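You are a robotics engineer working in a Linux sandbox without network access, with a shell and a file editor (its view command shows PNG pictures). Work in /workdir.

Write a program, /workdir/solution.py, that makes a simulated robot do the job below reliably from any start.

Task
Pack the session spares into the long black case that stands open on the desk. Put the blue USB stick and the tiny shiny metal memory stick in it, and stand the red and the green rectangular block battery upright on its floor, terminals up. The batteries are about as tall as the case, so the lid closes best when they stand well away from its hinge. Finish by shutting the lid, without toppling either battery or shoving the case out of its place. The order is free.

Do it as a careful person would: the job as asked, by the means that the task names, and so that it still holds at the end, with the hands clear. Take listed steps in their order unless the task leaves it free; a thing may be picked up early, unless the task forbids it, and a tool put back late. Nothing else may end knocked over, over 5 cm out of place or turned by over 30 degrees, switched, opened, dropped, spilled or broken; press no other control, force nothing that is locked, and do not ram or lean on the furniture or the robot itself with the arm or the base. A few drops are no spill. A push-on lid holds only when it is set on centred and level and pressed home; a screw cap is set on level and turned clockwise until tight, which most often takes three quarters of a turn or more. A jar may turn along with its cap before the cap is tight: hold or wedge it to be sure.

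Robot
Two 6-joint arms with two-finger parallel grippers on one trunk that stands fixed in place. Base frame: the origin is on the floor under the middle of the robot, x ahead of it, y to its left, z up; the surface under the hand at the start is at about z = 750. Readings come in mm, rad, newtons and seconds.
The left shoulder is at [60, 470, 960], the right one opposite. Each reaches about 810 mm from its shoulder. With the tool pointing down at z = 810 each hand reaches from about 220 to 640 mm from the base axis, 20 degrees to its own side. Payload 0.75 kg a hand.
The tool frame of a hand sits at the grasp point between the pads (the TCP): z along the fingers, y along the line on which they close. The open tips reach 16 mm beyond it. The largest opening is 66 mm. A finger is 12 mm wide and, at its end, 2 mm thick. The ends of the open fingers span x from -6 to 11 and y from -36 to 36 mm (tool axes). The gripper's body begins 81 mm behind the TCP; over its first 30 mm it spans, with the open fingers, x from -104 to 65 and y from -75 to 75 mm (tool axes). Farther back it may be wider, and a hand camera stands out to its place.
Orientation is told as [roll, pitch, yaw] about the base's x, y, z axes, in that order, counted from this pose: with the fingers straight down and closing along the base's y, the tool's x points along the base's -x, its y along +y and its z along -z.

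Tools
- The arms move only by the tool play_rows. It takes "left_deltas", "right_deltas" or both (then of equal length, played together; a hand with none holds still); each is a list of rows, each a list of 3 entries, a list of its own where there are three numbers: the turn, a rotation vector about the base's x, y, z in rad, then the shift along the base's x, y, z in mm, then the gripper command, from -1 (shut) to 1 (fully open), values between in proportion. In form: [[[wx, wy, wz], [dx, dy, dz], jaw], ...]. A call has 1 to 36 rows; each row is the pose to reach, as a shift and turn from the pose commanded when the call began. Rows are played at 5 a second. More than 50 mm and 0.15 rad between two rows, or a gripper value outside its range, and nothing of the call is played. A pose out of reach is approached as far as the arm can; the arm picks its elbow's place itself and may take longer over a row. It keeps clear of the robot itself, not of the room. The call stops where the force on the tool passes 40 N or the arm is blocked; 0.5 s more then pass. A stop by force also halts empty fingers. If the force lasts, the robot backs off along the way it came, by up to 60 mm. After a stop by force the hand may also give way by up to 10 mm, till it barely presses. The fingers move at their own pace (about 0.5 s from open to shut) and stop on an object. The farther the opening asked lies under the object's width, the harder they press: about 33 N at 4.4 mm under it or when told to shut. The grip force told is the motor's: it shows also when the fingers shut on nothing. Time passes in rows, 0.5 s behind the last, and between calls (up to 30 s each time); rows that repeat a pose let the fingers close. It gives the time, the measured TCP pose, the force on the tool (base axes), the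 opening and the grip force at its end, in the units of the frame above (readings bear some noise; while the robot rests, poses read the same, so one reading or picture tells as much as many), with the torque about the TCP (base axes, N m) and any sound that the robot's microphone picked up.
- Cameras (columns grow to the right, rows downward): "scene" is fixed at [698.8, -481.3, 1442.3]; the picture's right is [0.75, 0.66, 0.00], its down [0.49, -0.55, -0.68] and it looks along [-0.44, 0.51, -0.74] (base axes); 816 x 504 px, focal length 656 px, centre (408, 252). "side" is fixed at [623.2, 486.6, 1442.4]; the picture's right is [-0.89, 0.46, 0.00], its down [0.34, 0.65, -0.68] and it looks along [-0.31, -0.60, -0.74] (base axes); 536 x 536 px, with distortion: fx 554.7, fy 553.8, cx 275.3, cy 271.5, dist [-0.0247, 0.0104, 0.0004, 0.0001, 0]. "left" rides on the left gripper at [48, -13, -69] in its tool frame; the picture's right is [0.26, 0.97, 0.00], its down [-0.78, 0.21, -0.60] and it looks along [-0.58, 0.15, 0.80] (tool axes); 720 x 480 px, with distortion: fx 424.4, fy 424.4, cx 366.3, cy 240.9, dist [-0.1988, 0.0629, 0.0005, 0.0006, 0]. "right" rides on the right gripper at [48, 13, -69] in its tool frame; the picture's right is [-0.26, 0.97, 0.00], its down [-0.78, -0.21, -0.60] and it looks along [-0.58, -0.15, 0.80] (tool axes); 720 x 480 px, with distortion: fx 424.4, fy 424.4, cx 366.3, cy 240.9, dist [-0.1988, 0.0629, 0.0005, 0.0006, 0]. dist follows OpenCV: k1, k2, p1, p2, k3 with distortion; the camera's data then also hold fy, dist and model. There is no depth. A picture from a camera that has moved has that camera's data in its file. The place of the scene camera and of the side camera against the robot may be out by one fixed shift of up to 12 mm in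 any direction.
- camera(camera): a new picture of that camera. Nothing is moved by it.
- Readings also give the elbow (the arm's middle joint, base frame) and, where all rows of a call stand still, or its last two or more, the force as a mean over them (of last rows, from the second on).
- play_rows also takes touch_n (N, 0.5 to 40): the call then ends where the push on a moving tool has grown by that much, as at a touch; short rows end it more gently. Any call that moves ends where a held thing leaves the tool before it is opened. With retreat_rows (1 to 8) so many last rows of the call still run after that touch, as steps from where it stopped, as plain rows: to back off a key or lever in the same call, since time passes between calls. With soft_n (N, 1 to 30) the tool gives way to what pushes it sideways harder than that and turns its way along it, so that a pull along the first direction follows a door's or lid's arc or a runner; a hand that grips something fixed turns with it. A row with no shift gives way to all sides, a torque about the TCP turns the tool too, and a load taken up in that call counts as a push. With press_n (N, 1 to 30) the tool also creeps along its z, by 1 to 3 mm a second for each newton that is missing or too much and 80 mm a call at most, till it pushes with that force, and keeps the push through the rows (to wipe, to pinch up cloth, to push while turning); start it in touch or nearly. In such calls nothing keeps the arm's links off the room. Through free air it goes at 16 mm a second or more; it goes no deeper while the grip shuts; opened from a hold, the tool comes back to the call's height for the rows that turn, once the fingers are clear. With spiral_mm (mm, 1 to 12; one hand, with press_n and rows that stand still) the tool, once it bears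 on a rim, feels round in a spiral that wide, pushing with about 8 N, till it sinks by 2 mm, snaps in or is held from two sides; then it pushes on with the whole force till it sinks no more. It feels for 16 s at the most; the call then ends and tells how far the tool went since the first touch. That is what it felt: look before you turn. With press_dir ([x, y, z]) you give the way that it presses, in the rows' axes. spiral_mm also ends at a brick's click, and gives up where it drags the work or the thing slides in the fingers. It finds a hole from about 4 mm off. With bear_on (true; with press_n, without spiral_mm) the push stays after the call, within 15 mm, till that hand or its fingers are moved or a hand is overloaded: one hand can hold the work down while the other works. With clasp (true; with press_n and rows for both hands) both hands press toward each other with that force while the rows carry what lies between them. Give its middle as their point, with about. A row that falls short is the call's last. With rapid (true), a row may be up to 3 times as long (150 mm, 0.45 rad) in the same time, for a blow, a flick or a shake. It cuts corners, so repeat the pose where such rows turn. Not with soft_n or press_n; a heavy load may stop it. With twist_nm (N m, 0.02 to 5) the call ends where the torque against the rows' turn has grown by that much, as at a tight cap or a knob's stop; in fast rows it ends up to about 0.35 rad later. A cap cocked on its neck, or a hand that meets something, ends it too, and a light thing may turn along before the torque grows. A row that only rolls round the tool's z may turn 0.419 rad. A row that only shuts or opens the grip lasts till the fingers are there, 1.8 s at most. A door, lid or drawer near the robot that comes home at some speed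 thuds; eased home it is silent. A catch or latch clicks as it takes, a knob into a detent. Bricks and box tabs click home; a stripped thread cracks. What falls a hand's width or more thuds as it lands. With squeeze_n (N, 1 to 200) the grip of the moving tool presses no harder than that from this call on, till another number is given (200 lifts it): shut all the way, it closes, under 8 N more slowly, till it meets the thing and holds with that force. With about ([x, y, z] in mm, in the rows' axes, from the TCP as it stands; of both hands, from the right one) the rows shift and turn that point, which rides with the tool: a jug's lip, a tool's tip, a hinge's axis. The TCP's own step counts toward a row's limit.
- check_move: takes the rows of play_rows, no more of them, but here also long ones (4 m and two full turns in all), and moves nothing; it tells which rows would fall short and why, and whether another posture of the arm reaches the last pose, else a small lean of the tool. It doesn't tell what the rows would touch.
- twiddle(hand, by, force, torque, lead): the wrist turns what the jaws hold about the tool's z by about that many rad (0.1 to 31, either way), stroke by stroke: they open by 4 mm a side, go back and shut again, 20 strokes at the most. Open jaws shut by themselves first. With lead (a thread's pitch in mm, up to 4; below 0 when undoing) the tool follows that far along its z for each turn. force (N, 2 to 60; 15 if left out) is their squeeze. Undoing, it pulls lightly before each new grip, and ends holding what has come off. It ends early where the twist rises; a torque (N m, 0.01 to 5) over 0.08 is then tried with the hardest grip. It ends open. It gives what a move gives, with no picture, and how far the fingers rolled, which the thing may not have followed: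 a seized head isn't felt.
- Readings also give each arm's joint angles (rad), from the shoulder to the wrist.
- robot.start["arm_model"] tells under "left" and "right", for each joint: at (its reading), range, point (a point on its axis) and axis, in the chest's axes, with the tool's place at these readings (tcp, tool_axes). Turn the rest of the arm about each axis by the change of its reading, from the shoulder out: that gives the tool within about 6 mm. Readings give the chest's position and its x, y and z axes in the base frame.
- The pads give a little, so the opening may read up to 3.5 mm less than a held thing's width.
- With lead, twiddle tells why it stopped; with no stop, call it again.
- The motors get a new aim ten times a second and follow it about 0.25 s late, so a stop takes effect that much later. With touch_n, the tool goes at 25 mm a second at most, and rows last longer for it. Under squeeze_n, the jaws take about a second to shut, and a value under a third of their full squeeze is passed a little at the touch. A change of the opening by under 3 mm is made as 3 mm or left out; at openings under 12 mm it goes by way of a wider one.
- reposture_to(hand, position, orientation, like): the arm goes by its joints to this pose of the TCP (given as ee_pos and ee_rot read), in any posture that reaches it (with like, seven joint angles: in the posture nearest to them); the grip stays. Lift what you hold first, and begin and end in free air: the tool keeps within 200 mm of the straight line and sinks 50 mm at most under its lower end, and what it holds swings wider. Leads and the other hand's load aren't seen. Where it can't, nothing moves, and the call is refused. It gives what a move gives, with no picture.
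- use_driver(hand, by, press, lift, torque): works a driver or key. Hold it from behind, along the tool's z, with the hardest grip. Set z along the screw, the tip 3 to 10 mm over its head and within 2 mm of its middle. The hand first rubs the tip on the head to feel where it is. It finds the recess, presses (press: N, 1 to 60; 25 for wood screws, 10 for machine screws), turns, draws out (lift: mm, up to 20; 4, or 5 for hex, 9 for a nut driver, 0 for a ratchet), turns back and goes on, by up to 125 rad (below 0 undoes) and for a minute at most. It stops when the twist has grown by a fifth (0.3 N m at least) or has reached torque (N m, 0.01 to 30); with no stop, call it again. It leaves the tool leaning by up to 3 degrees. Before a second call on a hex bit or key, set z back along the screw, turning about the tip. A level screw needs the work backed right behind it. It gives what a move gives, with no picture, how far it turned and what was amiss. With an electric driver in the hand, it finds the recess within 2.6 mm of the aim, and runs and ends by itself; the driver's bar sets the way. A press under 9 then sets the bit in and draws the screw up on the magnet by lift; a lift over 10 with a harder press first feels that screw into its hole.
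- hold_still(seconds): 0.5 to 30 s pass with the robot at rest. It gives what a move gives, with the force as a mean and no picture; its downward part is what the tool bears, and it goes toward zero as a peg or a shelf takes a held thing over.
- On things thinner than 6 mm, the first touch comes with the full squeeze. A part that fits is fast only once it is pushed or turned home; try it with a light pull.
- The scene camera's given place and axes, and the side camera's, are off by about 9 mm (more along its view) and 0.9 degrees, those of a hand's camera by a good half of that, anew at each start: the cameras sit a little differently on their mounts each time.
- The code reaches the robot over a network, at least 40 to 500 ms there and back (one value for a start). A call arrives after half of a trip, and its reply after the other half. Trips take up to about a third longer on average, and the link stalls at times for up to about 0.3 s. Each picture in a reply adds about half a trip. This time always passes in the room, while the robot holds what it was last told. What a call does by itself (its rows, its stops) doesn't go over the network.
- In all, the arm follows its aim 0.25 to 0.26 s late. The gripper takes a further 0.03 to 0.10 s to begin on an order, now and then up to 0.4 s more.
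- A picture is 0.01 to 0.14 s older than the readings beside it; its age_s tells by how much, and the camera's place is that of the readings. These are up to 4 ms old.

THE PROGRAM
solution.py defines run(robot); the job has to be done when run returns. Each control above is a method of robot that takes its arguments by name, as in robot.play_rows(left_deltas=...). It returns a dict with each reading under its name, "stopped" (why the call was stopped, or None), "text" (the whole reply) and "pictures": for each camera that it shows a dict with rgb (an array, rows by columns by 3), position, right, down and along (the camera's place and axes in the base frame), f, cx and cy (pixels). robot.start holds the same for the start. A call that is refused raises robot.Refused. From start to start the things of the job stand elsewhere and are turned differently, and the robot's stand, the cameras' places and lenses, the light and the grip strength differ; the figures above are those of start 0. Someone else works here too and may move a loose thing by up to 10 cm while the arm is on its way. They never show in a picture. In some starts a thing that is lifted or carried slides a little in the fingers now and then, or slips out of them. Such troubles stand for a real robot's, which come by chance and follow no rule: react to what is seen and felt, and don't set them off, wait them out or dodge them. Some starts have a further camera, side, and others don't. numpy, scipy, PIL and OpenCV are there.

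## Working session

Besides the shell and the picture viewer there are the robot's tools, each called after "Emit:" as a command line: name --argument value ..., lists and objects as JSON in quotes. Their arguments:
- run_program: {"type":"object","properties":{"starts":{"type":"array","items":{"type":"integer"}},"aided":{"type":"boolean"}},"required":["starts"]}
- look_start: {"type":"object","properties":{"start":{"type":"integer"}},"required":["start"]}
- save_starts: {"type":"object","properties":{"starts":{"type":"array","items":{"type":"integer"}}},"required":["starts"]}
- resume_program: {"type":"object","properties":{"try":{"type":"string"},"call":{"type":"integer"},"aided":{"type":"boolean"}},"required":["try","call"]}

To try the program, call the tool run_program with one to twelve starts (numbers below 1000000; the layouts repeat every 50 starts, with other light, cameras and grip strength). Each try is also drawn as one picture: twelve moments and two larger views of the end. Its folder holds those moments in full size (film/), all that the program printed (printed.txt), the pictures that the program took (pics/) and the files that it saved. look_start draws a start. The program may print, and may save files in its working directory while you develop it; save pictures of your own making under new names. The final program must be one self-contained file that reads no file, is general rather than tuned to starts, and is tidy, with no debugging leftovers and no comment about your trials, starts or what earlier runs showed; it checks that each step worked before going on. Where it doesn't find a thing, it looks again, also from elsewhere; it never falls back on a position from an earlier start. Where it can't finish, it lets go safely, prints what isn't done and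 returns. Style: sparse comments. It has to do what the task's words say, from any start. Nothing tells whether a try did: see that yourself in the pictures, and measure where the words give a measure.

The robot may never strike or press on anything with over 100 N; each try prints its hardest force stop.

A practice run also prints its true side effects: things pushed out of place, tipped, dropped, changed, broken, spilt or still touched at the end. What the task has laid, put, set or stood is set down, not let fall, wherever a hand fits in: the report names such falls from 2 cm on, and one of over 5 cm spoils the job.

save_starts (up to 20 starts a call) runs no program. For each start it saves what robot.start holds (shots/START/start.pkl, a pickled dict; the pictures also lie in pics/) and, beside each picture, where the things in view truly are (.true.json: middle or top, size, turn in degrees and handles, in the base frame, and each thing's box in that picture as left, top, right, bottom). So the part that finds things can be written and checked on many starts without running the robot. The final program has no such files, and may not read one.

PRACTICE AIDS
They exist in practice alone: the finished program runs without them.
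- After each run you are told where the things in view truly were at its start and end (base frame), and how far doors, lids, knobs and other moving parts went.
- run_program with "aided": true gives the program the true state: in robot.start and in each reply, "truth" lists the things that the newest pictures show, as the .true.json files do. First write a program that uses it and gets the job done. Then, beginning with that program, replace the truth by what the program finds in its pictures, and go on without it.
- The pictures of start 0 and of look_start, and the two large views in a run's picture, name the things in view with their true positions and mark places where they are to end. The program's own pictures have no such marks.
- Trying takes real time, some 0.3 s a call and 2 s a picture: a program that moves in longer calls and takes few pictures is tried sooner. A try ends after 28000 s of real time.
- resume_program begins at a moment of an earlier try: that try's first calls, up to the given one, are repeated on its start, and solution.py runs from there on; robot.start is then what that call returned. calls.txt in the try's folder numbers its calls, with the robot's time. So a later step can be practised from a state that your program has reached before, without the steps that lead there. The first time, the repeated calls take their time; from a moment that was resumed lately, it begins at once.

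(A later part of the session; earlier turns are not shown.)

```bash
cd /workdir; cat src/e_plan.py
```

```text
PLINTH = Box([0, 0, 780], [320, 1400, 110])
LONGEST_SPAN = 588.0
HOVER, LOOSE, EMPTY, SLIDE = 65.0, 9.0, 2.0, 24.0
ASTRIDE = 28.0
LID_LOW, LID_PLAY = np.radians(9), np.radians(5)


def probes(load, step, caution):
    """Points on the hand and its load: place, share of the opening that shifts it, and margin to keep."""
    rows = []
    for side in (-1, 1):
        finger = finger_points(0, side, step)
        rows.append(np.insert(np.vstack([finger, finger.reshape(2, -1, 3).mean(0)]), 3, side / 2, 1))
    rows = np.vstack(rows + [np.insert(box.surface(3.6 * step), 3, 0, 1) for box in GRIPPER])
    rows = np.c_[rows, 1.5 + 0.07 * caution * (TIP_Z - rows[:, 2])]
    return np.vstack([rows] + ([np.insert(load.surface(1.4 * step), [3, 3], [0, 1.5], 1)] if load else []))


class Space:
    """Tells how freely an arm, maybe with a load, moves among the things on the desk."""

    def __init__(self, scene, arm, thing=None, load=None, lid_angle=None, lid=True):
        self.scene, self.arm = scene, arm
        self.fine, self.coarse = probes(load, 5, scene.caution), probes(load, 22, scene.caution)
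        other = scene.rig.pose(scene.rig.other(arm))
        self.solids = [PLINTH] + [box.moved(*other).grown(15) for box in GRIPPER]
        self.solids += [item.box for item in scene.things if item.box and item is not thing]
        self.solids += scene.case.walls() + [scene.case.opened(lid_angle).lid()] * lid
        self.bounds = [(corners.min(0) - 35, corners.max(0) + 35) for corners in map(Box.corners, self.solids)]

    def room(self, q, gap, landing=False, rough=False):
        """The least distance to anything, beyond the margins; when landing, the tips and the load may touch down."""
        points = self.coarse if rough else self.fine
        margins = np.r_[points[:, 4], [34] * 6]
        ground = np.where(landing & (margins < 3.5), -np.inf, DESK - 6 * landing)
        R, p, _, joints = self.arm.chain(q.reshape(-1, 6))
        spread = R[..., 1] * np.broadcast_to(gap, q.shape[:-1]).reshape(-1, 1)
        frames, least = np.concatenate([R, spread[..., None], p[..., None]], 2).swapaxes(0, 1), np.zeros(len(p))
        forearm = np.linspace(joints[:, 4].T, joints[:, 2].T, 6, axis=-1)
        for part in np.array_split(np.arange(len(p)), len(p) * len(points) // 20000 + 1):
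            cloud = np.concatenate([frames[:, part] @ np.insert(points[:, :4], 4, 1, 1).T, forearm[:, part]], 2)
            columns = np.float32(cloud).reshape(3, -1)
            distance = self.scene.clutter_distance(columns)
            low, high = columns.min(1, initial=1e4), columns.max(1, initial=-1e4)
            for solid, (start, end) in zip(self.solids, self.bounds):
                if (start < high).all() and (end > low).all():
                    distance = np.minimum(distance, solid.distance(columns))
            least[part] = (np.minimum(distance.reshape(cloud.shape[1:]), cloud[2] - ground) - margins).min(1)
        return least.reshape(q.shape[:-1])

    def strokes(self, q, gap, costs):
        """Of many short paths, those that are free, the cheapest first, as (cost, index)."""
        def tightness(room):
            return np.where(room > 0, 2.5 * ramp(room, 8, 0) ** 2, np.inf)

        smooth = np.abs(np.diff(q, axis=1)).max((1, 2)) < 0.4
        costs, gap = np.where(smooth, costs + strain(self.arm, q).max(1), np.inf), np.broadcast_to(gap, len(q))
        order, waiting = np.argsort(costs)[:np.isfinite(costs).sum()], []
        # each is checked roughly first, and in full only when it comes to the top
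        while len(order) or waiting:
            if len(order) and (not waiting or costs[order[0]] < waiting[0][0]):
                part, order = order[:200], order[200:]
                guesses = costs[part] + tightness(self.room(q[part, -1], gap[part], True, True))
                waiting = sorted(waiting + [(guess, i, False) for guess, i in zip(guesses, part) if guess < np.inf])
                continue
            cost, i, checked = heapq.heappop(waiting)
            if checked:
                yield cost, i
            elif (cost := costs[i] + tightness(self.room(q[i], gap[i], True).min())) < np.inf:
                heapq.heappush(waiting, (cost, i, True))

    def route(self, start, goal, gap):
        """Joint angles from start to goal, by the shortest and lowest free way through sampled poses."""
        arm, ends = self.arm, np.array([start, goal])
        end_room, end_p = self.room(ends, gap), arm.chain(ends)[1]

        def free(q):
            away = np.linalg.norm(arm.chain(q)[1][:, None] - end_p, axis=-1)
            return self.room(q, gap) > np.minimum(12, (end_room - 1.5 + 0.2 * away).min(1))

        def passable(a, b):
            path = resample(arm, np.array([a, b]), 10, 0.08)
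            return np.isfinite(strain(arm, path[1:-1], 0.5)).all() and free(path[::4]).all() and free(path).all()

        random, nodes, known = np.random.default_rng(0), ends, {}
        for count, wide in ((0, 0), (120, 0.6), (400, 1.3)):
            R, p = arm.chain(start + np.clip(random.uniform(-0.3, 1.3, (count, 1)), 0, 1) * (goal - start))[:2]
            q = arm.solve(turn(random.normal(0, 0.2 * wide, (count, 3))) @ R,
                          p + wide * random.uniform([-150, -150, -20], [150, 150, 170], (count, 3)))
            q = q[np.isfinite(strain(arm, q))]
            nodes = np.vstack([nodes, q[free(q)]]) if len(q) else nodes
            p = arm.chain(nodes)[1]
            lengths = np.linalg.norm(p[:, None] - p, axis=-1) + 60 * np.abs(nodes[:, None] - nodes).max(-1) + 20
            lengths *= 1 + (p[:, None, 2] + p[:, 2] - 2 * DESK) / 400
            for _ in range(250):
                for edge, good in known.items():
                    lengths[edge] *= good
                before, way = dijkstra(lengths, indices=1, return_predecessors=True)[1], [0]
                while before[way[-1]] >= 0:
                    way.append(before[way[-1]])
                if way[-1] != 1:
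                    break
                for a, b in zip(way, way[1:]):
                    if (a, b) not in known:
                        known[a, b] = known[b, a] = passable(nodes[a], nodes[b])
                    if not known[a, b]:
                        break
                else:
                    return nodes[way[1:]]
        raise Trouble(f"no free way for the {arm.name} arm")


def strain(arm, q, caution=1.0):
    """A cost for postures near the ends of the arm's range; infinite beyond them."""
    read = q - arm.errors[:6]
    spare = np.minimum(read - arm.range[:, 0], arm.range[:, 1] - read).min(-1)
    bend, pitch = np.moveaxis(((q - arm.zero) * arm.signs)[..., [2, 4]], -1, 0)
    upper, fore, _ = arm.lengths
    span = np.sqrt(upper ** 2 + fore ** 2 + 2 * upper * fore * np.cos(bend))
    cost = 2 * ramp(span, 520, LONGEST_SPAN) ** 2 + ramp(pitch, 0.7, 0.3) ** 2 + ramp(spare, 0.35, 0.08) ** 2
    return np.where((caution * span < LONGEST_SPAN) & (pitch > 0.3 * caution) & (spare > 0.08 * caution), cost, np.inf)


def travel(scene, arm, paths):
    """The largest turn of a joint from where the arm is now to the start of each path."""
    return np.abs(paths[:, 0] - scene.rig.joints(arm)).max(1)


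def straight(arm, R, p, back):
    """Joint angles along straight lines that end at tool poses and begin by a vector back from them."""
    return arm.solve(R[..., None, :, :], p[..., None, :] + np.linspace(1, 0, 6)[:, None] * back[..., None, :])


def lowest(R, points):
    return (points @ R.swapaxes(-1, -2))[..., 2].min(-1)


def tips(gap):
    return np.array([[x, y, TIP_Z] for x in FINGER[0, 1:3] for y in (-gap / 2 - 2, gap / 2 + 2)])


class Grasp:
    """A way to take a thing: the path in, the opening on it, and the thing's width and block in the hand."""

    def __init__(self, arm, thing, path, opening, width, load, cost):
        self.arm, self.thing, self.path, self.opening = arm, thing, path, opening
        self.width, self.load, self.cost = width, load, cost
        self.posture = thing.box.R


def grasps(scene, arm, thing, lid_angle=None):
    """The ways in which an arm can take a thing, the best first."""
    box = thing.box
    wide, long = sorted(np.argsort(np.abs(box.R[2]))[:2], key=lambda k: box.half[k])
    length, width, height = 2 * box.half[long], 2 * box.half[wide], 2 * np.abs(box.R[2]) @ box.half
    upright, thin = height > length, height < 10
    # the turns, rolls and shifts to try, and how much of each is still easy
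    if thin:
        choices, easy = (np.r_[-60:61:12, 90], np.r_[-12:13:6], [0, -11, 11]), (0.6, 7, 14)
    elif upright:
        choices, easy = (np.r_[-30:121:15], [0, -9, 9], [4, 14]), (0.4, 9, 10)
    else:
        choices, easy = ([-30, -15, 0, 15, 30, 90], np.r_[-18:19:9], [0, -9, 9]), (0.4, 9, 14)
    askew, roll, shift, flip, tilt = combinations(*choices, [0, 180], np.arange(-48, 49, 6))
    across = askew > (60 if thin else 45)
    slant = np.radians(askew - 90 * across)
    widths = np.where(across, length, width)
    openings = widths / np.cos(slant) + (12 if thin else 20) * np.abs(np.tan(slant)) + 8 + 8 * scene.caution
    costs = ((np.c_[slant, roll, shift] / easy) ** 2).sum(1) + (tilt / 45) ** 2 + 0.6 * across
    costs[(openings > WIDEST) | (np.abs(slant) > (1.1 if thin else 0.6))] = np.inf
    costs[thin & across & ((roll != 0) | (shift != 0))] = np.inf
    heading = np.arctan2(box.R[1, long], box.R[0, long]) + np.radians(flip + askew)
    R = yawed(heading) @ rolled(np.radians(roll)) @ pitched(np.radians(tilt)) @ DOWNWARD
    spots = box.centre + np.outer(shift, UP if upright else box.R[:, long])
    p = spots - R @ [TIP_X, 0, TIP_Z - min(height / 3, 10)]
    if not upright:
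        p[:, 2] = box.centre[2] - height / 2 + np.clip(0.5 * height - 3, 0, 4) - lowest(R, tips(width + 10))
    q = straight(arm, R, p, -HOVER * R[..., 2])
    costs += 0.15 * travel(scene, arm, q)
    # a toppled battery is taken from its terminals' end, so that it can be stood up
    costs += 3 * thing.toppled() * (1 + R[..., 2] @ box.R[:, 2]) ** 2
    for cost, i in Space(scene, arm, thing, None, lid_angle).strokes(q, openings, costs):
        squared = box.moved(np.eye(3), -spots[i]).moved(yawed(slant[i]), spots[i] - p[i])
        yield Grasp(arm, thing, q[i], openings[i], widths[i], squared.moved(R[i].T, 0), cost)


def set_down(scene, grasp, spots, costs, posture):
    """The best path to put a held thing on one of some spots in a posture, as (cost, path); None if there is none."""
    arm, thing, load = grasp.arm, grasp.thing, grasp.load
    step, leans = (10, [0]) if thing.standing else (15, [0, -15, 15, -30, 30, -45, 45])
    spot, yaw, lean, along = combinations(range(len(spots)), np.radians(np.arange(0, 360, step)), leans, [0, 1])
    spot = spot.astype(int)
    R = scene.case.R @ yawed(yaw) @ posture @ load.R.T @ pitched(np.radians(lean))
    p = spots[spot] - R @ load.centre
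    p[:, 2] = spots[spot, 2] - lowest(R, np.vstack([load.corners(), tips(grasp.width)]))
    back = np.where(along[:, None] > 0, -R[..., 2], UP)
    q = straight(arm, R, p, back * (RIM + SLIDE + 8 - spots[spot, 2:]) / np.maximum(back[:, 2:], 0.3))
    costs = costs[spot] + (lean / 20) ** 2 + 0.1 * along + 0.15 * np.abs(q[:, 0] - grasp.path[0]).max(1)
    costs += 4 * thing.standing * (posture[2, 2] < 0.5) * (1 + R @ load.R[:, 2] @ unit(spots[0] - arm.shoulder))
    costs[(back[:, 2] < 0.5) | (R[:, 2, 2] > -0.4) | (along * back[:, 2] > 0.97)] = np.inf
    space = Space(scene, arm, thing, load, LID_OPEN if scene.case.angle < 1 else None)
    for cost, i in space.strokes(q, grasp.width + LOOSE, costs):
        return cost, q[i]


def berths(scene, thing):
    """Spots on the case's floor and their costs: sticks in one half, batteries in the other and far from the hinge."""
    x, y = combinations([-22, -18, -14, -10, -6] if thing.standing else [-6, 0, 6], np.arange(-80, 81, 10))
    spots = scene.case.point(np.c_[x, scene.battery_side * y, np.full(len(x), FLOOR)])
    if not thing.standing:
        return spots, (y + 80) / 50, np.eye(3)
    packed = [other for other in scene.things if other.packed]
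    costs = (80 - y) / 50 if any(other.standing for other in packed) else ((y - 25) / 14) ** 2
    costs += sum(8 * ramp(other.box.distance(spots.T), 32, 12) for other in packed if not other.standing)
    return spots, costs + ((x + 24) / 14) ** 2, np.eye(3)


def lid_sweep(scene, arm, start, end):
    """The best path of an arm whose fingers slip astride its end of the lid, swing it and slip off."""
    angles = np.linspace(start, end, 14)
    flip, dip, veer, radius = combinations([1, -1], np.radians([22, 28, 34]), np.radians(np.r_[-30:31:10]), [88, 78])
    z = np.stack([np.sin(veer) * np.cos(dip), -arm.side * np.cos(veer) * np.cos(dip), -np.sin(dip)], -1)[:, None]
    lids = pitched(np.r_[[start] * 3, angles, [end] * 3])
    outward = arm.side * (103 + np.r_[45, 30, 15, 0 * angles, 15, 30, 45])
    spots = HINGE + 3 * lids[..., 2] - radius[:, None, None] * lids[..., 0] + np.outer(outward, [0, 1, 0])
    y = unit(lids[..., 2] - z * dot(lids[..., 2], z)[..., None]) * flip[:, None, None]
    R = scene.case.R @ np.stack([np.cross(y, z), y, z + 0 * y], -1)
    q = arm.solve(R, scene.case.point(spots) - R @ [TIP_X, 0, TIP_Z - 11])
    costs = (veer / 0.4) ** 2 + np.abs(dip - 0.49) * 3 + (88 - radius) / 20 + 0.1 * travel(scene, arm, q)
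    for cost, i in Space(scene, arm, lid=False).strokes(q, ASTRIDE, costs):
        return cost, q[i]


def drag(scene, arm, thing, lid_angle):
    """The best path on which shut fingertips come down on a stick, draw it out past the case's end and lift off."""
    x, yaw, tilt, roll = combinations([0, 25], np.r_[0:360:15], np.r_[-60:61:10], np.r_[-30:31:10])
    R = yawed(np.radians(yaw)) @ rolled(np.radians(roll)) @ pitched(np.radians(tilt)) @ DOWNWARD
    top = thing.box.centre + thing.box.half[2] * UP
    local = scene.case.local(top)
    y = arm.side * max(180, arm.side * local[1] + 50)
    spots = np.linspace(top, scene.case.point(np.c_[x + min(local[0], 110), y + 0 * x, top[2] + 0 * x]), 12, axis=1)
    spots = spots[:, np.r_[0, 0, 0, :12, 11, 11]] + np.outer(np.r_[45, 25, 10, [0] * 12, 15, 30], UP)
    touch = np.c_[TIP_X - 4 * np.sign(R[:, 2, 0]), -2 * np.sign(R[:, 2, 1]), TIP_Z + 0 * x]
    q = arm.solve(R[:, None], spots - apply(R, touch)[:, None])
    costs = (tilt / 45) ** 2 + (roll / 30) ** 2 + x / 100 + abs(y - local[1]) / 100 + 0.15 * travel(scene, arm, q)
    for cost, i in Space(scene, arm, thing, None, lid_angle).strokes(q, 0, costs):
        return cost, q[i]


def desk_spots(scene, arm, posture):
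    """Spots on the desk beside the case that an arm reaches with ease, and their costs."""
    x, y = combinations([-20, 15, 50], [190, 230, 270, 310])
    return scene.case.point(np.c_[x, arm.side * y, np.full(len(x), DESK)]), np.abs(y - 230) / 80, posture


def vantage(scene, point, side):
    """The arm and joint angles for the best sight of a point from a side; None if there are none."""
    yaw, tilt, roll, far = combinations(np.arange(0, 360, 20), np.arange(-30, 31, 15), [-25, 0, 25], [1, 1.5])
    R = yawed(np.radians(yaw)) @ rolled(np.radians(roll)) @ pitched(np.radians(tilt)) @ DOWNWARD
    p = point - far[:, None] * (R @ [-45, 0, 125])
    sight = unit(p + R @ GRIPPER[2].centre - point)
    hidden = np.min([box.entry(point, sight) for box in scene.case.walls() + [scene.case.lid()]], axis=0) < 300
    options = []
    for arm in scene.rig.arms.values():
        q = np.repeat(arm.solve(R, p)[:, None], 2, 1)
        costs = np.where(hidden, np.inf, 8 * (1 - sight @ side) + 2 * far + 0.2 * travel(scene, arm, q))
        options += [(cost, arm, q[i, 0]) for cost, i in islice(Space(scene, arm).strokes(q, WIDEST + 20, costs), 1)]
    return min(options, key=lambda option: option[0])[1:] if options else None
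```

```bash
cd /workdir; cat src/d_scene.py
```

```text
FLOOR, RIM = DESK + 5, DESK + 52
HINGE = np.array([50.0, 0.0, RIM])
LID_WIDTH, LID_OPEN = 104.0, np.radians(115)
CELL = 6
SURE = 0.45


def outline_of(half):
    """Points on a block's twelve edges: place, direction, the two faces met there, and length stood for."""
    rows = []
    for k in range(3):
        along, b, c = np.roll(np.eye(3), -k, 0)
        count = min(int(half[k] / 3.5) + 1, 10)
        for t, first, second in product(0.85 * ((2 * np.arange(count) + 1) / count - 1), (b, -b), (c, -c)):
            rows.append(np.r_[(t * along + first + second) * half, along, first, second, 2 * half[k] / count])
    rows = np.array(rows)
    return rows[:, :3], rows[:, 3:6], rows[:, 6:9], rows[:, 9:12], rows[:, 12]


def contrast(view, box, outline, paint, reach, behind_case):
    """How much more paint lies inside than outside of a block's outline, by point; with weights and normals."""
    points, along, first, second, length = outline
    eye = (view.t - box.centre)[:, None] @ box.R
    normals = np.cross(along, unit(points - eye))
    on_outline = (dot(first, eye - points) > 0) != (dot(second, eye - points) > 0)
    weight = length * np.linalg.norm(normals, axis=-1) * on_outline
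    normals = unit(normals) * np.sign(dot(normals, first + second))[..., None]
    to_camera = box.R.transpose(0, 2, 1) @ view.R
    local = (points - eye) @ to_camera
    pixels = view.pixels(local)
    outward = view.pixels(local + normals @ to_camera) - pixels
    scale = np.linalg.norm(outward, axis=-1, keepdims=True)
    weight = weight * np.minimum(scale[..., 0], 3) * (sample(view.clear, pixels) > 0)
    if behind_case:
        weight = weight * (sample(view.depth, pixels / 3) > local[..., 2] - 3)
    outward = unit(outward) * np.maximum(reach * scale, 1.5)
    shades = sample(view.paints[paint], pixels + np.multiply.outer([-1, -0.4, 0.4, 1], outward)).astype(float)
    return (shades[0] + shades[1] - shades[2] - shades[3]) / 510, weight, normals


def crisp(slope, cross_slope, length):
    """How much of a stretch of this length along each row is a sharp edge."""
    edge = ramp(slope - 2 * cross_slope - ndimage.grey_opening(slope, (5, 1)), 0, 0.02)
    return np.abs(ndimage.uniform_filter(ndimage.maximum_filter(edge, (2 + (length < 20), 1)), (1, length - 3)))


class Fit:
    """Fits blocks, made from a few numbers by a function, to the outlines of one paint in several views."""

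    def __init__(self, blocks, views, paint, behind_case=True, lowest=0.0):
        self.blocks, self.views, self.paint, self.behind_case, self.lowest = blocks, views, paint, behind_case, lowest
        self.outlines = None

    def terms(self, guesses, reach):
        boxes = self.blocks(guesses)
        self.outlines = self.outlines or [outline_of(box.half) for box in boxes]
        terms = []
        for box, outline in zip(boxes, self.outlines):
            high = box.centre[:, 2:] + box.R[:, 2] @ outline[0].T > self.lowest
            for view in self.views:
                rise, weight, normals = contrast(view, box, outline, self.paint, reach, self.behind_case)
                terms.append((rise, weight * high, normals))
        return [np.concatenate(part, 1) for part in zip(*terms)]

    def scores(self, guesses, reach):
        rise, weight, _ = self.terms(guesses, reach)
        return dot(rise, weight) / (weight.sum(1) + 0.3 * weight.sum(1).max() + 10)

    def best(self, guesses, reach):
        return guesses[self.scores(guesses, reach).argmax()]

    def polish(self, guess, steps, reaches):
        """Climb by ever finer steps; steps are given for a reach of one mm."""
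        moves = combinations(*[[0, -1, 1]] * len(guess)).T
        moves = moves[np.abs(moves).sum(1) <= 3] * steps
        for reach in reaches:
            for _ in range(6):
                before, guess = guess, self.best(guess + reach * moves, max(reach, 1.5))
                if np.array_equal(before, guess):
                    break
        return guess

    def quality(self, guess):
        """From 0 to 1: how well the outline shows, its worst side counting for half."""
        rise, weight, normals = (part[0] for part in self.terms(guess[None], 4.0))
        sides = np.hstack([normals[:, :2], -normals[:, :2]]).argmax(1)
        by_side = (np.bincount(sides, rise * weight, 4) + 2) / (np.bincount(sides, weight, 4) + 5)
        return (rise @ weight / (weight.sum() + 15) + by_side.min()) / 2


class Case:
    """The case: its x runs from the front to the hinge, and its lid's angle is 0 when shut."""

    def __init__(self, numbers):
        x, y, yaw, self.angle = self.numbers = np.asarray(numbers, float)
        self.R, self.p = yawed(yaw), np.array([x, y, 0 * x]).T

    def opened(self, angle):
        return self if angle is None else Case([*self.numbers[:3], angle])

    def point(self, local):
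        return np.asarray(local, float) @ self.R.T + self.p

    def local(self, points):
        return (points - self.p) @ self.R

    def body(self):
        return Box([0, 0, (DESK + RIM) / 2], [100, 220, RIM - DESK]).moved(self.R, self.p)

    def lid(self):
        shut = Box([-LID_WIDTH / 2, 0, 3], [LID_WIDTH, 220, 6])
        return shut.moved(pitched(self.angle), HINGE).moved(self.R, self.p)

    def walls(self):
        walls = [Box([47.5 * a, 107.5 * b, (DESK + RIM) / 2], [5 + 95 * abs(b), 5 + 215 * abs(a), RIM - DESK])
                 for a, b in ((1, 0), (-1, 0), (0, 1), (0, -1))]
        return [wall.moved(self.R, self.p) for wall in walls]

    def holds(self, points):
        return (np.abs((points[..., :2] - self.p[:2]) @ self.R[:2, :2]) < [46, 106]).all(-1)


class Thing:
    """One of the things to pack. shown is the size of its upper part that has the paint."""

    def __init__(self, name, paint, size, shown, standing=False):
        self.name, self.paint, self.standing = name, paint, standing
        self.size, self.shown = np.array(size, float), shown
        self.postures = [np.eye(3), rolled(np.pi / 2), pitched(np.pi / 2)][:3 if standing else 1]
        self.box, self.packed, self.doubtful, self.tries = None, False, False, 0

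    def height(self, posture):
        return np.abs(posture[2]) @ self.size

    def posture(self):
        return max(self.postures, key=lambda posture: abs(posture[2] @ self.box.R[2]))

    def toppled(self):
        return self.standing and self.box.R[2, 2] < 0.5

    def settled(self, box, base):
        """Its block after it is let go on a level; a stick let go at a slant lies down flat."""
        R = box.R if self.standing else yawed(np.arctan2(box.R[1, 0], box.R[0, 0]))
        return Box([*box.centre[:2], base + self.height(R) / 2], self.size, R)


class Scene:
    """What is known of the desk, from the views."""

    def __init__(self, rig):
        self.rig, self.case, self.case_pixels, self.clutter = rig, None, {}, None
        self.caution, self.lid_handled, self.battery_side = 1.0, False, 0
        self.things = [Thing("the red battery", "red", [26, 18, 48], [25.5, 17, 46], True),
                       Thing("the green battery", "green", [26, 18, 48], [25, 17, 46], True),
                       Thing("the USB stick", "blue", [70, 18, 9], [44, 16.5, 2]),
                       Thing("the memory stick", "grey", [40, 12, 5], [39.5, 11.5, 0.2])]

    def mask_robot(self, view):
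        solids = []
        for arm in self.rig.arms.values():
            if arm is not view.arm:
                q = joints_of(view.reading, arm)
                R, p, _, points = arm.chain(q + arm.offsets(q))
                gap = view.reading[arm.name + "_finger_gap"]
                parts = [finger_points(gap, side) for side in (-1, 1)] + [box.corners() for box in GRIPPER]
                solids += [part @ R.T + p for part in parts]
                solids += [np.vstack([points[k] + 38 * CUBE, points[k + 1] + 38 * CUBE]) for k in (1, 2, 3)]
        clear = ~(view.own_fingers(8) | view.cover(solids, 3))
        view.clear = cv2.erode(clear.astype(np.uint8), disk(3), borderValue=0)
        rows, cols = np.mgrid[:clear.shape[0]:3, :clear.shape[1]:3]
        view.sight = view.rays(np.c_[cols.ravel(), rows.ravel()]).reshape(rows.shape + (3,)).astype(np.float32)

    def mask_case(self, view):
        depth = np.min([box.entry(view.t, view.sight) for box in self.case.walls() + [self.case.lid()]], axis=0)
        view.depth = cv2.erode(depth.astype(np.float32), disk(1))

    def find_case(self, views):
        def tops(guesses):
            case = Case(guesses.T)
            return [Box([0, 0, RIM - 1], [100, 220, 2]).moved(case.R, case.p), case.lid()]

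        def blocks(guesses):
            case = Case(guesses.T)
            return [case.body().grown(-0.75), case.lid().grown(-0.75)]

        rough, fine = Fit(tops, views, "grey", False), Fit(blocks, views, "black", False, RIM - 7)
        grid = combinations(np.arange(240, 621, 20), np.arange(-200, 201, 20), [-0.3, 0, 0.3], [LID_OPEN]).T
        steps = [1, 1, 0.006, 0.012 * self.lid_handled]
        if self.case and not self.case_moved(views):
            guess = self.case.numbers
        else:
            nearby = combinations(np.arange(-66, 67, 6), np.arange(-24, 25, 8), [-0.05, 0, 0.05], [0]).T
            guess = fine.best(rough.polish(rough.best(grid, 22), steps, [12, 6, 3]) + nearby, 6)
        guess = fine.polish(guess, steps, [6, 3, 1.5, 0.7])
        say("case", guess * [1, 1, 57.3, 57.3], 100 * fine.scores(guess[None], 4.0)[0])
        if fine.scores(guess[None], 4.0)[0] < 0.05:
            raise Trouble("the open case was not found")
        before, self.case = self.case, Case(guess)
        for thing in self.things:
            if thing.packed:
                thing.box = thing.box.moved(before.R.T, -before.p @ before.R).moved(self.case.R, self.case.p)
        self.case_pixels = {view.name: view.cover([self.case.body().corners()]) & (view.paints["black"] > 128)
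                            for view in views if not view.arm}

    def case_moved(self, views):
        """Whether the fixed cameras now see the desk where they saw the case."""
        bared = total = 0
        for view in views:
            if view.name in self.case_pixels:
                watched = cv2.erode(np.uint8(self.case_pixels[view.name]), disk(3)) * view.clear > 0
                bared += (np.max(list(view.paints.values()), axis=0)[watched] < 100).sum()
                total += watched.sum()
        say("watch", 100 * bared / (total + 500), total)
        return bared > 0.025 * (total + 500)

    def lid_down(self, views):
        """Whether the catch has clicked, or the lid hides the batteries that stand in the case."""
        shows = []
        for view, thing in product(views, [thing for thing in self.things if thing.packed and thing.standing]):
            top = view.cover([thing.box.corners()[1::2] - 3 * UP], 2) & (view.clear > 0)
            shows.append((view.paints[thing.paint][top] > 128).sum() > 0.2 * top.sum() + 10)
        say("shows", np.int32(shows))
        return self.rig.clicked or (shows and not any(shows))

    def fit_thing(self, thing, posture, spot, views):
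        """The thing in one posture near a spot: how well it fits, from 0 to 1, and its block."""
        inside = self.case.holds(spot)
        base, height = FLOOR if inside else DESK, thing.height(posture)
        level = base + (height / 2 - posture[2, 2] if thing.standing else 0.6 * height)
        fit = Fit(lambda g: [Box(np.insert(g[:, :2], 2, level, 1), thing.shown, yawed(g[:, 2]) @ posture)],
                  views, thing.paint, lowest=inside * (base + height - 20))
        guess = np.r_[spot[:2], 0]
        for reach, count, finer in ((7, 8, [3.5, 1.75]), (3, 12, [1.5, 0.75, 0.5])):
            nearby = combinations([-reach, 0, reach], [-reach, 0, reach], np.arange(count) * np.pi / count).T
            guess = fit.polish(fit.best(guess + nearby, reach), [1, 1, 0.05], finer)
        box = Box([*guess[:2], base + height / 2], thing.size, yawed(guess[2]) @ posture)
        bonus = 0.3 * self.terminals(thing, box, views, 0) if inside and height > 40 else 0
        return fit.quality(guess) + bonus, box

    def trace(self, thing, views):
        """Like fit_thing, for bare metal on the case's floor, of which only the crisp edges show."""
        length, width = np.int32(thing.size[:2] // 2)
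        grid = np.insert(np.mgrid[-115:116, -115:116].transpose(1, 2, 0), 2, FLOOR + thing.size[2], 2)
        found, others = [(0, None)], [other.box for other in self.things if other.box and other is not thing]
        for view in views:
            if view.t[2] > FLOOR + 220:
                continue
            light = blur(colours_of(view.rgb.astype(np.float32) + 12)[0], 1.2)
            for R in yawed(np.radians(np.arange(0, 180, 4))):
                points = grid @ R.T + self.case.p
                pixels = view.project(points)
                floor = sample(view.clear, pixels) * self.case.holds(points)
                along, across = np.abs(np.gradient(sample(light, pixels))) * floor
                ends, sides = crisp(along, across, 2 * width), crisp(across.T, along.T, 2 * length).T
                score = np.sqrt(np.roll(sides, width, 1) * np.roll(sides, -width, 1))
                score *= (1 + np.roll(ends, length, 0) + np.roll(ends, -length, 0)) / 3
                points = points.reshape(-1, 3)
                score = score.ravel() * np.all([box.distance(points.T) > 4 for box in others], axis=0)
                centre = points[score.argmax()] - thing.size[2] / 2 * UP
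                found.append((score.max() - 0.1, Box(centre, thing.size, R)))
        return max(found, key=lambda item: item[0])

    def refit(self, thing, views):
        """How well a thing shows where it is thought to be, and its block as seen."""
        if thing.paint == "grey" and self.case.holds(thing.box.centre):
            return self.trace(thing, views)
        quality, box = self.fit_thing(thing, thing.posture(), thing.box.centre, views)
        return quality, box if box.R[:, 2] @ thing.box.R[:, 2] > 0 else box.flipped()

    def terminals(self, thing, box, views, unseen):
        """From 0 to 1: how clearly both terminals show on the end of a battery that its z points to."""
        top = box.centre + 22 * box.R[:, 2]
        marks = [[x + dx, dy, 0] for x in (-6.4, 6.4) for dx, dy in ((0, 0), (1.2, 0), (-1.2, 0), (0, 1.2), (0, -1.2))]
        marks += [[x, y, 0] for x in (-7, 0, 7) for y in (-6, 6)]
        x, y, yaw = combinations(range(-9, 10), range(-9, 10), [-0.2, 0, 0.2])
        points = top + (marks @ yawed(yaw) + np.c_[x, y, 0 * x][:, None]) @ box.R.T
        scores = []
        for view in views:
            pixels, depth = view.project(points), (top - view.t) @ view.R[:, 2]
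            in_sight = depth < min(sample(view.depth, view.project(top) / 3) + 5, 220)
            if in_sight and sample(view.clear, pixels).mean() > 0.8 and unit(view.t - top) @ box.R[:, 2] > 0.45:
                light, warm, red = colours_of(sample(blur(view.rgb.astype(np.float32), 0.9), pixels))
                tints = tint_of(warm, red) * (1 if thing.paint == "red" else -1)
                around, odd = np.sort(tints[:, 10:], 1), np.abs(light - np.median(light[:, 10:], 1)[:, None])
                paler = (around[:, 1] - tints[:, :10].reshape(-1, 2, 5).mean(-1).max(1)) / (np.abs(around[:, 3]) + 0.15)
                shining = odd[:, :10].reshape(-1, 2, 5).mean(-1).min(1) - 2 * odd[:, 10:].mean(1)
                marked = np.maximum(ramp(paler, 0, 0.7), 0.3 * ramp(shining, 0, 0.15))
                scores.append((marked * sample(view.paints[thing.paint], pixels[:, 10:]).mean(1) / 255).max())
        say('terminals', scores)
        return max(scores, default=unseen)

    def spots(self, paint, level, views):
        """Small patches of a paint on a level plane, the likeliest first."""
        total, weight = np.zeros(MAP_SHAPE, np.float32), np.full(MAP_SHAPE, 0.5, np.float32)
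        for view in views:
            seen = view.clear * cv2.resize((view.reach(level) < view.depth).astype(np.uint8), view.clear.shape[::-1])
            total += view.flatten(view.paints[paint] * seen, level) / np.float32(255)
            weight += view.flatten(seen, level)
        share = (total / weight) ** 2
        patchy = blur(share, 4) - (2 if paint == "grey" else 1) * blur(share, 13)
        peaks = np.argwhere((patchy == cv2.dilate(patchy, np.ones((25, 25)))) & (patchy > 0.03))
        peaks = peaks[np.argsort(-patchy[tuple(peaks.T)])] + MAP_ORIGIN
        return peaks[np.linalg.norm(peaks - self.case.p[:2], axis=1) < 520]

    def search(self, thing, views):
        """The block of the best candidate for a thing; None if there is no good one."""
        metal = thing.paint == "grey"
        found = [self.trace(thing, views) if metal else (0, None)]
        for posture in thing.postures:
            spots = self.spots(thing.paint, DESK + 0.65 * thing.height(posture), views)
            spots = spots[~self.case.holds(spots)][:12] if metal else spots[:3]
            found += [self.fit_thing(thing, posture, spot, views) for spot in spots]
        quality, box = max(found, key=lambda item: item[0])
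        say("find", thing.name, [(q, b and b.centre) for q, b in sorted(found, key=lambda item: -item[0])[:2]])
        return box if quality > SURE + 0.1 * metal else None

    def map_clutter(self, views):
        """Distances to whatever else stands on the desk, on a coarse grid: space that no view sees the desk through."""
        known = [box.corners() for box in [self.case.body(), self.case.lid()] + [t.box for t in self.things if t.box]]
        marks = []
        for view in views:
            odd = np.max([view.paints[name] for name in ("grey", "red", "green")], axis=0) > 70
            odd &= view.paints["blue"] < 128
            fresh = view.clear * ~view.cover(known, 6)
            marks.append(np.dstack([fresh * odd, fresh * ~odd]).astype(np.uint8))

        def votes(height):
            cells = np.s_[CELL // 2::CELL, CELL // 2::CELL]
            return np.moveaxis(sum(view.flatten(mark, DESK + height)[cells] for view, mark in zip(views, marks)), -1, 0)

        odd, bare = votes(0)
        patches = ndimage.label((bare > 1) & (bare > 3 * odd))[0]
        desk = (patches == 1 + np.bincount(patches.ravel())[1:].argmax()).astype(np.uint8)
        below = desk = cv2.erode(cv2.fillConvexPoly(0 * desk, cv2.convexHull(cv2.findNonZero(desk)), 1), disk(2))
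        front = MAP_ORIGIN[0] + CELL * np.median(desk.argmax(0)[desk.any(0)])
        for view, mark in zip(views, marks):
            on_desk = view.t[0] + view.sight[..., 0] * view.reach(DESK) > front
            mark *= cv2.resize(on_desk.astype(np.uint8), mark.shape[1::-1])[..., None]
        levels = []
        for height in CELL * np.arange(0.5, 22):
            odd, bare = votes(height)
            levels.append((odd >= 2) & (odd > (1.5 if height < 40 else 4) * bare) & (below * desk > 0))
            below = cv2.dilate(np.any(levels[-3:], axis=0).astype(np.uint8), disk(1))
        filled = np.logical_or.accumulate(levels[::-1])[::-1]
        self.clutter = CELL * (ndimage.distance_transform_edt(~np.pad(filled, ((0, 12), (0, 0), (0, 0)))) - 0.5)

    def clutter_distance(self, columns):
        x, y, z = ((columns - np.float32([*MAP_ORIGIN, DESK])[:, None]) / CELL).astype(np.int32)
        return self.clutter.ravel()[np.ravel_multi_index((z, x, y), self.clutter.shape, "clip")]
```

```bash
cd /workdir; cat src/c_rig.py; cat src/a_geom.py; cat mk.sh fin.sh devwrap.py; ls runs | tail -8
```

```text
class Rig:
    """Moves the arms along paths of true joint angles, and takes calibrated pictures."""

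    # how far a joint trails its command: by friction, and by its share of the hand's weight
    FRICTION = np.array([3, 16.5, 6.5, 2.4, 3, 4]) / 1000
    SAG = np.array([0, -16, -3, -19, -14, 0]) / 1000

    def __init__(self, robot):
        self.robot, self.reading = robot, robot.start
        self.arms = {name: Arm(name, robot.start) for name in HANDS}
        self.calibration = Calibration(self.arms)
        self.fixed = [name for name in robot.start["pictures"] if name not in HANDS]
        self.clicked = False
        for arm in self.arms.values():
            arm.opening, arm.way = WIDEST, np.zeros(6)
            self.track(arm)
        for name in HANDS:
            self.calibration.add(View(name, robot.start["pictures"][name], self.reading, self.arms[name]))

    def track(self, arm):
        """Reckon the commanded pose from the readings of an arm that rests in free air."""
        arm.goal = joints_of(self.reading, arm)
        arm.command = arm.goal + self.FRICTION * arm.way + self.SAG * arm.moments(arm.goal)

    def joints(self, arm):
        q = joints_of(self.reading, arm)
        return q + arm.offsets(q)

    def pose(self, arm):
        return arm.chain(self.joints(arm))[:2]

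    def other(self, arm):
        return next(other for other in self.arms.values() if other is not arm)

    def gap(self, arm):
        return self.reading[arm.name + "_finger_gap"]

    def push(self, arm):
        return self.reading[arm.name + "_contact_force"][2]

    def commands(self, arm, path, step):
        """Commanded joint angles, row by row, that make the arm follow a path."""
        commands, way = [arm.command], arm.way
        goals = resample(arm, np.vstack([arm.goal, path - arm.offsets(path)]), step, min(step / 200, 0.11))
        for goal, change in zip(goals[1:], np.diff(goals, axis=0)):
            way = np.clip(way + change / 0.002, -1, 1)
            commands.append(goal + self.FRICTION * way + self.SAG * arm.moments(goal))
        arm.goal, arm.way = goals[-1], way
        return resample(arm, np.array(commands), 45, 0.135)[1:]

    def send(self, rows):
        try:
            self.reading = self.robot.play_rows(**{arm.name + "_deltas": deltas for arm, deltas in rows.items()})
        except self.robot.Refused as refusal:
            raise Trouble(f"a move was refused: {refusal}")
        self.clicked |= "click" in str(self.reading.get("heard"))
        if self.reading["stopped"]:
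            for arm in rows:
                arm.goal = arm.command = joints_of(self.reading, arm)
                arm.way = np.clip(-self.SAG * arm.moments(arm.goal) / self.FRICTION, -1, 1)
            raise Trouble(self.reading["stopped"])

    def move(self, paths, step=25.0, touching=False):
        """Play paths, with rows at most step mm apart; a move that ends touching keeps its push."""
        if not all(np.isfinite(path).all() for path in paths.values()):
            raise Trouble("a pose is out of reach")
        commands = {arm: self.commands(arm, np.atleast_2d(path), step) for arm, path in paths.items()}
        count = max(map(len, commands.values())) + 1
        for first in range(0, count, 36):
            rows = {}
            for arm, qs in commands.items():
                part = qs[np.minimum(np.arange(first, min(first + 36, count)), len(qs) - 1)]
                R, p = arm.chain(np.vstack([arm.command, part]))[:2]
                turns, shifts = turn_of(R[1:] @ R[0].T), p[1:] - p[0]
                rows[arm] = [[list(w), list(d), jaw_of(arm.opening)] for w, d in zip(turns, shifts)]
                arm.command = part[-1]
            self.send(rows)
            for arm in paths:
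                if np.linalg.norm(arm.chain(arm.command)[1] - read_pose(self.reading, arm)[1]) > 65:
                    self.track(arm)
                    raise Trouble(f"the {arm.name} arm fell short")
        if not touching:
            for arm in paths:
                self.track(arm)

    def settle(self, arm, q, within=1.2):
        R, p = arm.chain(q)[:2]
        for _ in range(3):
            now_R, now_p = self.pose(arm)
            if np.linalg.norm(now_p - p) < within and np.linalg.norm(turn_of(now_R @ R.T)) < within / 100:
                break
            self.move({arm: q}, 8)

    def grip(self, arm, opening, rows=3):
        openings = np.r_[np.linspace(self.gap(arm), opening, rows + 1)[1:], opening]
        arm.opening = opening
        self.send({arm: [[[0.0] * 3, [0.0] * 3, jaw_of(width)] for width in openings]})

    def look(self, name, refine=True):
        picture = self.robot.camera(camera=name)["pictures"][name]
        view = View(name, picture, self.reading, self.arms.get(name))
        self.calibration.add(view)
        if refine and view.arm:
            self.calibration.refine(view)
        return view

    def rest(self, arm):
        return arm.solve(aimed(-45 * arm.side), np.array([320, 380 * arm.side, DESK + 215]))

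    def survey(self):
        """Look at the desk from several sides, calibrate with the pictures, and return those that could be placed."""
        arms, views = list(self.arms.values()), self.calibration.views
        calibrated = bool(self.calibration.matches)
        first = len(views) * calibrated
        for x, y, yaw, pitch in ((370, 230, 0, 0), (310, 250, 85, 0), (450, 250, 85, 0), (560, 230, 150, -20)):
            self.move({arm: arm.solve(aimed(-yaw * arm.side, 0, pitch), np.array([x, y * arm.side, DESK + 215]))
                       for arm in arms})
            for name in HANDS:
                self.look(name, calibrated)
        self.move({arm: self.rest(arm) for arm in arms})
        for name in list(HANDS) + self.fixed:
            self.look(name, calibrated)
        if calibrated:
            return views[first:]
        self.calibration.restart()
        return [view for i, view in enumerate(views) if self.calibration.support(i)]


def jaw_of(opening):
    return float(np.clip(2 * opening / WIDEST - 1, -1, 1))


def resample(arm, path, step, angle):
    """A path of joint angles, filled in so that the tool's steps stay under a length and an angle."""
    R, p = arm.chain(path)[:2]
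    turns = np.linalg.norm(turn_of(R[1:] @ R[:-1].transpose(0, 2, 1)), axis=1)
    turns = np.maximum(turns, 0.7 * np.abs(np.diff(path, axis=0)).max(1))
    counts = np.maximum(np.linalg.norm(np.diff(p, axis=0), axis=1) / step, turns / angle).astype(int) + 1
    return np.vstack([path[:1]] + [np.linspace(a, b, n + 1)[1:] for a, b, n in zip(path, path[1:], counts)])
"""Pack two sticks and two block batteries into the open case and shut its lid."""
import heapq
from itertools import islice, product

import cv2
import numpy as np
from scipy import ndimage
from scipy.sparse.csgraph import dijkstra
from scipy.spatial.transform import Rotation

DESK = 750.0
UP = np.array([0.0, 0.0, 1.0])
DOWNWARD = np.diag([-1.0, 1.0, -1.0])
CUBE = np.array([[a, b, c] for a in (-1, 1) for b in (-1, 1) for c in (-1, 1)], float)
HANDS = ("left", "right")
WIDEST = 66.0


def turn(vector):
    return Rotation.from_rotvec(vector).as_matrix()


def turn_of(matrix):
    return Rotation.from_matrix(matrix).as_rotvec()


def yawed(angle):
    return turn(np.multiply.outer(angle, UP))


def pitched(angle):
    return turn(np.multiply.outer(angle, [0.0, 1.0, 0.0]))


def rolled(angle):
    return turn(np.multiply.outer(angle, [1.0, 0.0, 0.0]))


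def combinations(*choices):
    return np.array(np.meshgrid(*choices), float).reshape(len(choices), -1)


def aimed(yaw, roll=0.0, pitch=0.0):
    """Tool attitude from angles in degrees, counted from fingers straight down."""
    return turn(np.radians([roll, pitch, 0.0])) @ yawed(np.radians(yaw)) @ DOWNWARD


def unit(v):
    return v / (np.linalg.norm(v, axis=-1, keepdims=True) + 1e-12)


def dot(a, b):
    return (a * b).sum(-1)


def apply(matrix, v):
    return (matrix @ v[..., None])[..., 0]


def skew(v):
    return np.cross(np.eye(3), v[..., None, :])


def proper(matrix):
    u, _, vt = np.linalg.svd(matrix)
    return u @ vt


def blur(image, sigma):
    return cv2.GaussianBlur(image, (0, 0), sigma)


def disk(radius):
    return cv2.getStructuringElement(cv2.MORPH_ELLIPSE, (2 * radius + 1, 2 * radius + 1))


def ramp(value, low, high):
    return np.clip((value - low) / (high - low), 0, 1)


class Box:
    """A solid block; its turn and centre may be stacks of several poses."""

    def __init__(self, centre, size, R=np.eye(3)):
        self.centre, self.half, self.R = np.asarray(centre, float), np.asarray(size, float) / 2, R

    def moved(self, R, p):
        return Box(apply(R, self.centre) + p, 2 * self.half, R @ self.R)

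    def flipped(self):
        return Box(self.centre, 2 * self.half, self.R * [-1, 1, -1])

    def grown(self, by):
        return Box(self.centre, 2 * (self.half + by), self.R)

    def corners(self):
        return self.centre + (CUBE * self.half) @ self.R.T

    def surface(self, step):
        grid = np.meshgrid(*[np.linspace(-1, 1, int(2 * half / step) + 2) for half in self.half])
        grid = np.stack(grid, -1).reshape(-1, 3)
        return self.centre + (grid[np.abs(grid).max(1) == 1] * self.half) @ self.R.T

    def distance(self, columns):
        """Distances of points, given as three rows of coordinates; 0 inside."""
        beyond = np.abs(self.R.T.astype(np.float32) @ columns - np.float32(self.centre @ self.R)[:, None])
        beyond = np.maximum(beyond - np.float32(self.half)[:, None], 0) ** 2
        return np.sqrt(beyond[0] + beyond[1] + beyond[2])

    def entry(self, origin, rays):
        """How far along each ray it is first met."""
        start, along = (origin - self.centre) @ self.R, rays @ self.R + 1e-9
        near = ((-np.sign(along) * self.half - start) / along).max(-1)
        far = ((np.sign(along) * self.half - start) / along).min(-1)
        return np.where((near < far) & (far > 0), near, 1e4)


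class Trouble(Exception):
    """A step did not go as planned."""


class Arm:
    """Kinematics of one arm, with the errors between its readings and its true pose."""

    JOINTS = [0, 1, 3, 4, 5, 6]
    SAGGING = [1, 2, 3, 4]

    def __init__(self, name, start):
        model = start["arm_model"][name]
        chest = np.array(start["chest position"])
        self.name = name
        self.side = 1 if name == "left" else -1
        self.at = np.array(model["at"])[self.JOINTS]
        self.range = np.array(model["range"])[self.JOINTS]
        self.axes = unit(np.array(model["axis"])[self.JOINTS])
        self.points = np.array(model["point"])[self.JOINTS] + chest
        self.tcp = np.array(model["tcp"]) + chest
        self.attitude = proper(np.array(model["tool_axes"]).T)
        self.shoulder, elbow, wrist = self.points[[1, 2, 4]]
        self.lengths = np.linalg.norm([elbow - self.shoulder, wrist - elbow, self.tcp - wrist], axis=1)
        self.signs = np.sign([self.axes[0, 2], 1, 1, self.axes[3] @ (wrist - elbow), 1,
                              self.axes[5] @ self.attitude[:, 2]])
        self.zero = np.zeros(6)
        self.zero = self.at - self.solve(self.attitude, self.tcp)
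        # joint offsets, sag under gravity, turn and shift of the camera on its mount
        self.errors = np.zeros(16)

    def chain(self, q):
        """Tool pose, joint axes and points on them, for joint angles q."""
        R = np.broadcast_to(np.eye(3), q.shape[:-1] + (3, 3))
        t = np.zeros(q.shape[:-1] + (3,))
        axes, points = [], []
        for k, (axis, point) in enumerate(zip(self.axes, self.points)):
            axes.append(R @ axis)
            points.append(R @ point + t)
            R = R @ turn(np.multiply.outer(q[..., k] - self.at[k], axis))
            t = points[-1] - R @ point
        return R @ self.attitude, R @ self.tcp + t, np.stack(axes, -2), np.stack(points, -2)

    def solve(self, R, p):
        """Elbow-up joint angles for a tool pose; NaN where it is out of reach."""
        upper, fore, hand = self.lengths
        z = R[..., 2]
        wrist = p - hand * z - self.shoulder
        azimuth = np.arctan2(wrist[..., 1], wrist[..., 0])
        span = np.linalg.norm(wrist, axis=-1)
        with np.errstate(invalid="ignore"):
            opening = np.arccos((upper ** 2 + span ** 2 - fore ** 2) / (2 * upper * span))
            lean = np.arccos(wrist[..., 2] / span) - opening
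            bend = np.arccos((span ** 2 - upper ** 2 - fore ** 2) / (2 * upper * fore))
        c, s, slope = np.cos(azimuth), np.sin(azimuth), lean + bend
        forearm = np.stack([c * np.sin(slope), s * np.sin(slope), np.cos(slope)], -1)
        level = np.stack([-s, c, 0 * c], -1)
        hinge = unit(np.cross(forearm, z))
        roll = np.arctan2(dot(np.cross(level, hinge), forearm), dot(level, hinge))
        pitch = np.arccos(np.clip(dot(forearm, z), -1, 1))
        spin = np.arctan2(dot(np.cross(hinge, R[..., 1]), z), dot(hinge, R[..., 1]))
        return np.stack([azimuth, lean, bend, roll, pitch, spin], -1) * self.signs + self.zero

    def moments(self, q):
        R, p, axes, points = self.chain(q)
        weight = p - R @ [25.0, 0.0, 110.0]
        return dot(np.cross(weight[..., None, :] - points, -UP), axes) / 300

    def offsets(self, q):
        sag = np.zeros(6)
        sag[self.SAGGING] = self.errors[6:10]
        return self.errors[:6] + sag * self.moments(q)

    def true_pose(self, R, p, q):
        """Where something on the hand truly is that is read at (R, p) with joint angles q."""
        read_R, read_p = self.chain(q)[:2]
        true_R, true_p = self.chain(q + self.offsets(q))[:2]
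        change = true_R @ read_R.T
        return change @ R, change @ (p - read_p) + true_p
cd /workdir; cat src/[a-y]_*.py devwrap.py > solution.py; python -c "import ast;ast.parse(open('solution.py').read())"
cd /workdir; cat src/[a-y]_*.py | grep -v '^ *say(' > solution.py; python -c "import ast;ast.parse(open('solution.py').read())"


import pickle,traceback,time as _time
np.set_printoptions(precision=1,suppress=True,linewidth=200)
OUT=open('out.txt','w')
def _f(x):
    if isinstance(x,(tuple,list)): return '('+' '.join(map(_f,x))+')'
    return '%.2f'%x if isinstance(x,(float,np.floating)) else str(x)
def say(*a): print('%3d %3.0fs'%(LOGGED.n,LOGGED.t),*map(_f,a),file=OUT,flush=True)
def _pack(r):
    r=dict(r)
    if r.get('pictures'): r['pictures']={c:dict(p,rgb=cv2.imencode('.png',np.asarray(p['rgb'],np.uint8))[1]) for c,p in r['pictures'].items()}
    return r
class Logged:
    def __init__(s,robot):
        s._r=robot; s.start=robot.start; s.Refused=robot.Refused; s._f=open('log2.pkl','wb'); s.n=0; s.t=0; s.truth=robot.start.get('truth'); s.known={}
        pickle.dump(('start',{},_pack(robot.start)),s._f)
    def __getattr__(s,name):
        def call(**kw):
            r=getattr(s._r,name)(**kw); s.n+=1; s.t=r.get('t',s.t); s.truth=r.get('truth',s.truth)
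            pickle.dump((name,kw,_pack(r)),s._f); s._f.flush()
            if r.get('stopped') or r.get('heard'): say('  !!',r.get('stopped'),r.get('heard'))
            if r.get('truth') and name!='camera': s.report(r)
            return r
        return call
    def report(s,r):
        job=globals().get('JOB')
        if not job or not job.scene.case: return
        for t in s.truth:
            if t['name']=='microphone case': s.case=np.r_[t['centre'][:2],0],yawed(np.radians(t['yaw']+90))
        if not hasattr(s,'case'): return
        g=job.grasp; keep=job.rig.reading; job.rig.reading=r
        est=job.scene.case.local(g.load.moved(*job.rig.pose(g.arm)).centre) if g else None
        job.rig.reading=keep
        for t in s.truth:
            if t['name'] in('block battery','usb stick','memory stick'):
                c=(np.array(t['centre'])-s.case[0])@s.case[1]; key=(t['name'],*t['centre'],t['yaw'],t['tilt'])
                if key not in s.known:
                    s.known[key]=1; say('     T',t['name'][:5],c,t['yaw'],t['tilt'],'true-est',c-est if g else '')
            if t['name']=='microphone case' or 'lid' in t['name']:
                key=(t['name'],t['now']) if 'now' in t else (*t['centre'],t['yaw'])
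                if key not in s.known: s.known[key]=1; say('     T',key)
_init=Job.__init__
def _ini(self,robot):
    global JOB
    _init(self,robot); JOB=self
Job.__init__=_ini
_run=run
def run(robot):
    global LOGGED
    LOGGED=Logged(robot)
    try: _run(LOGGED)
    except Exception: say(traceback.format_exc()); print('CRASH')
023_start122
023_start123
023_start124
024_start123
024_start73
025_start102
025_start123
025_start73
```

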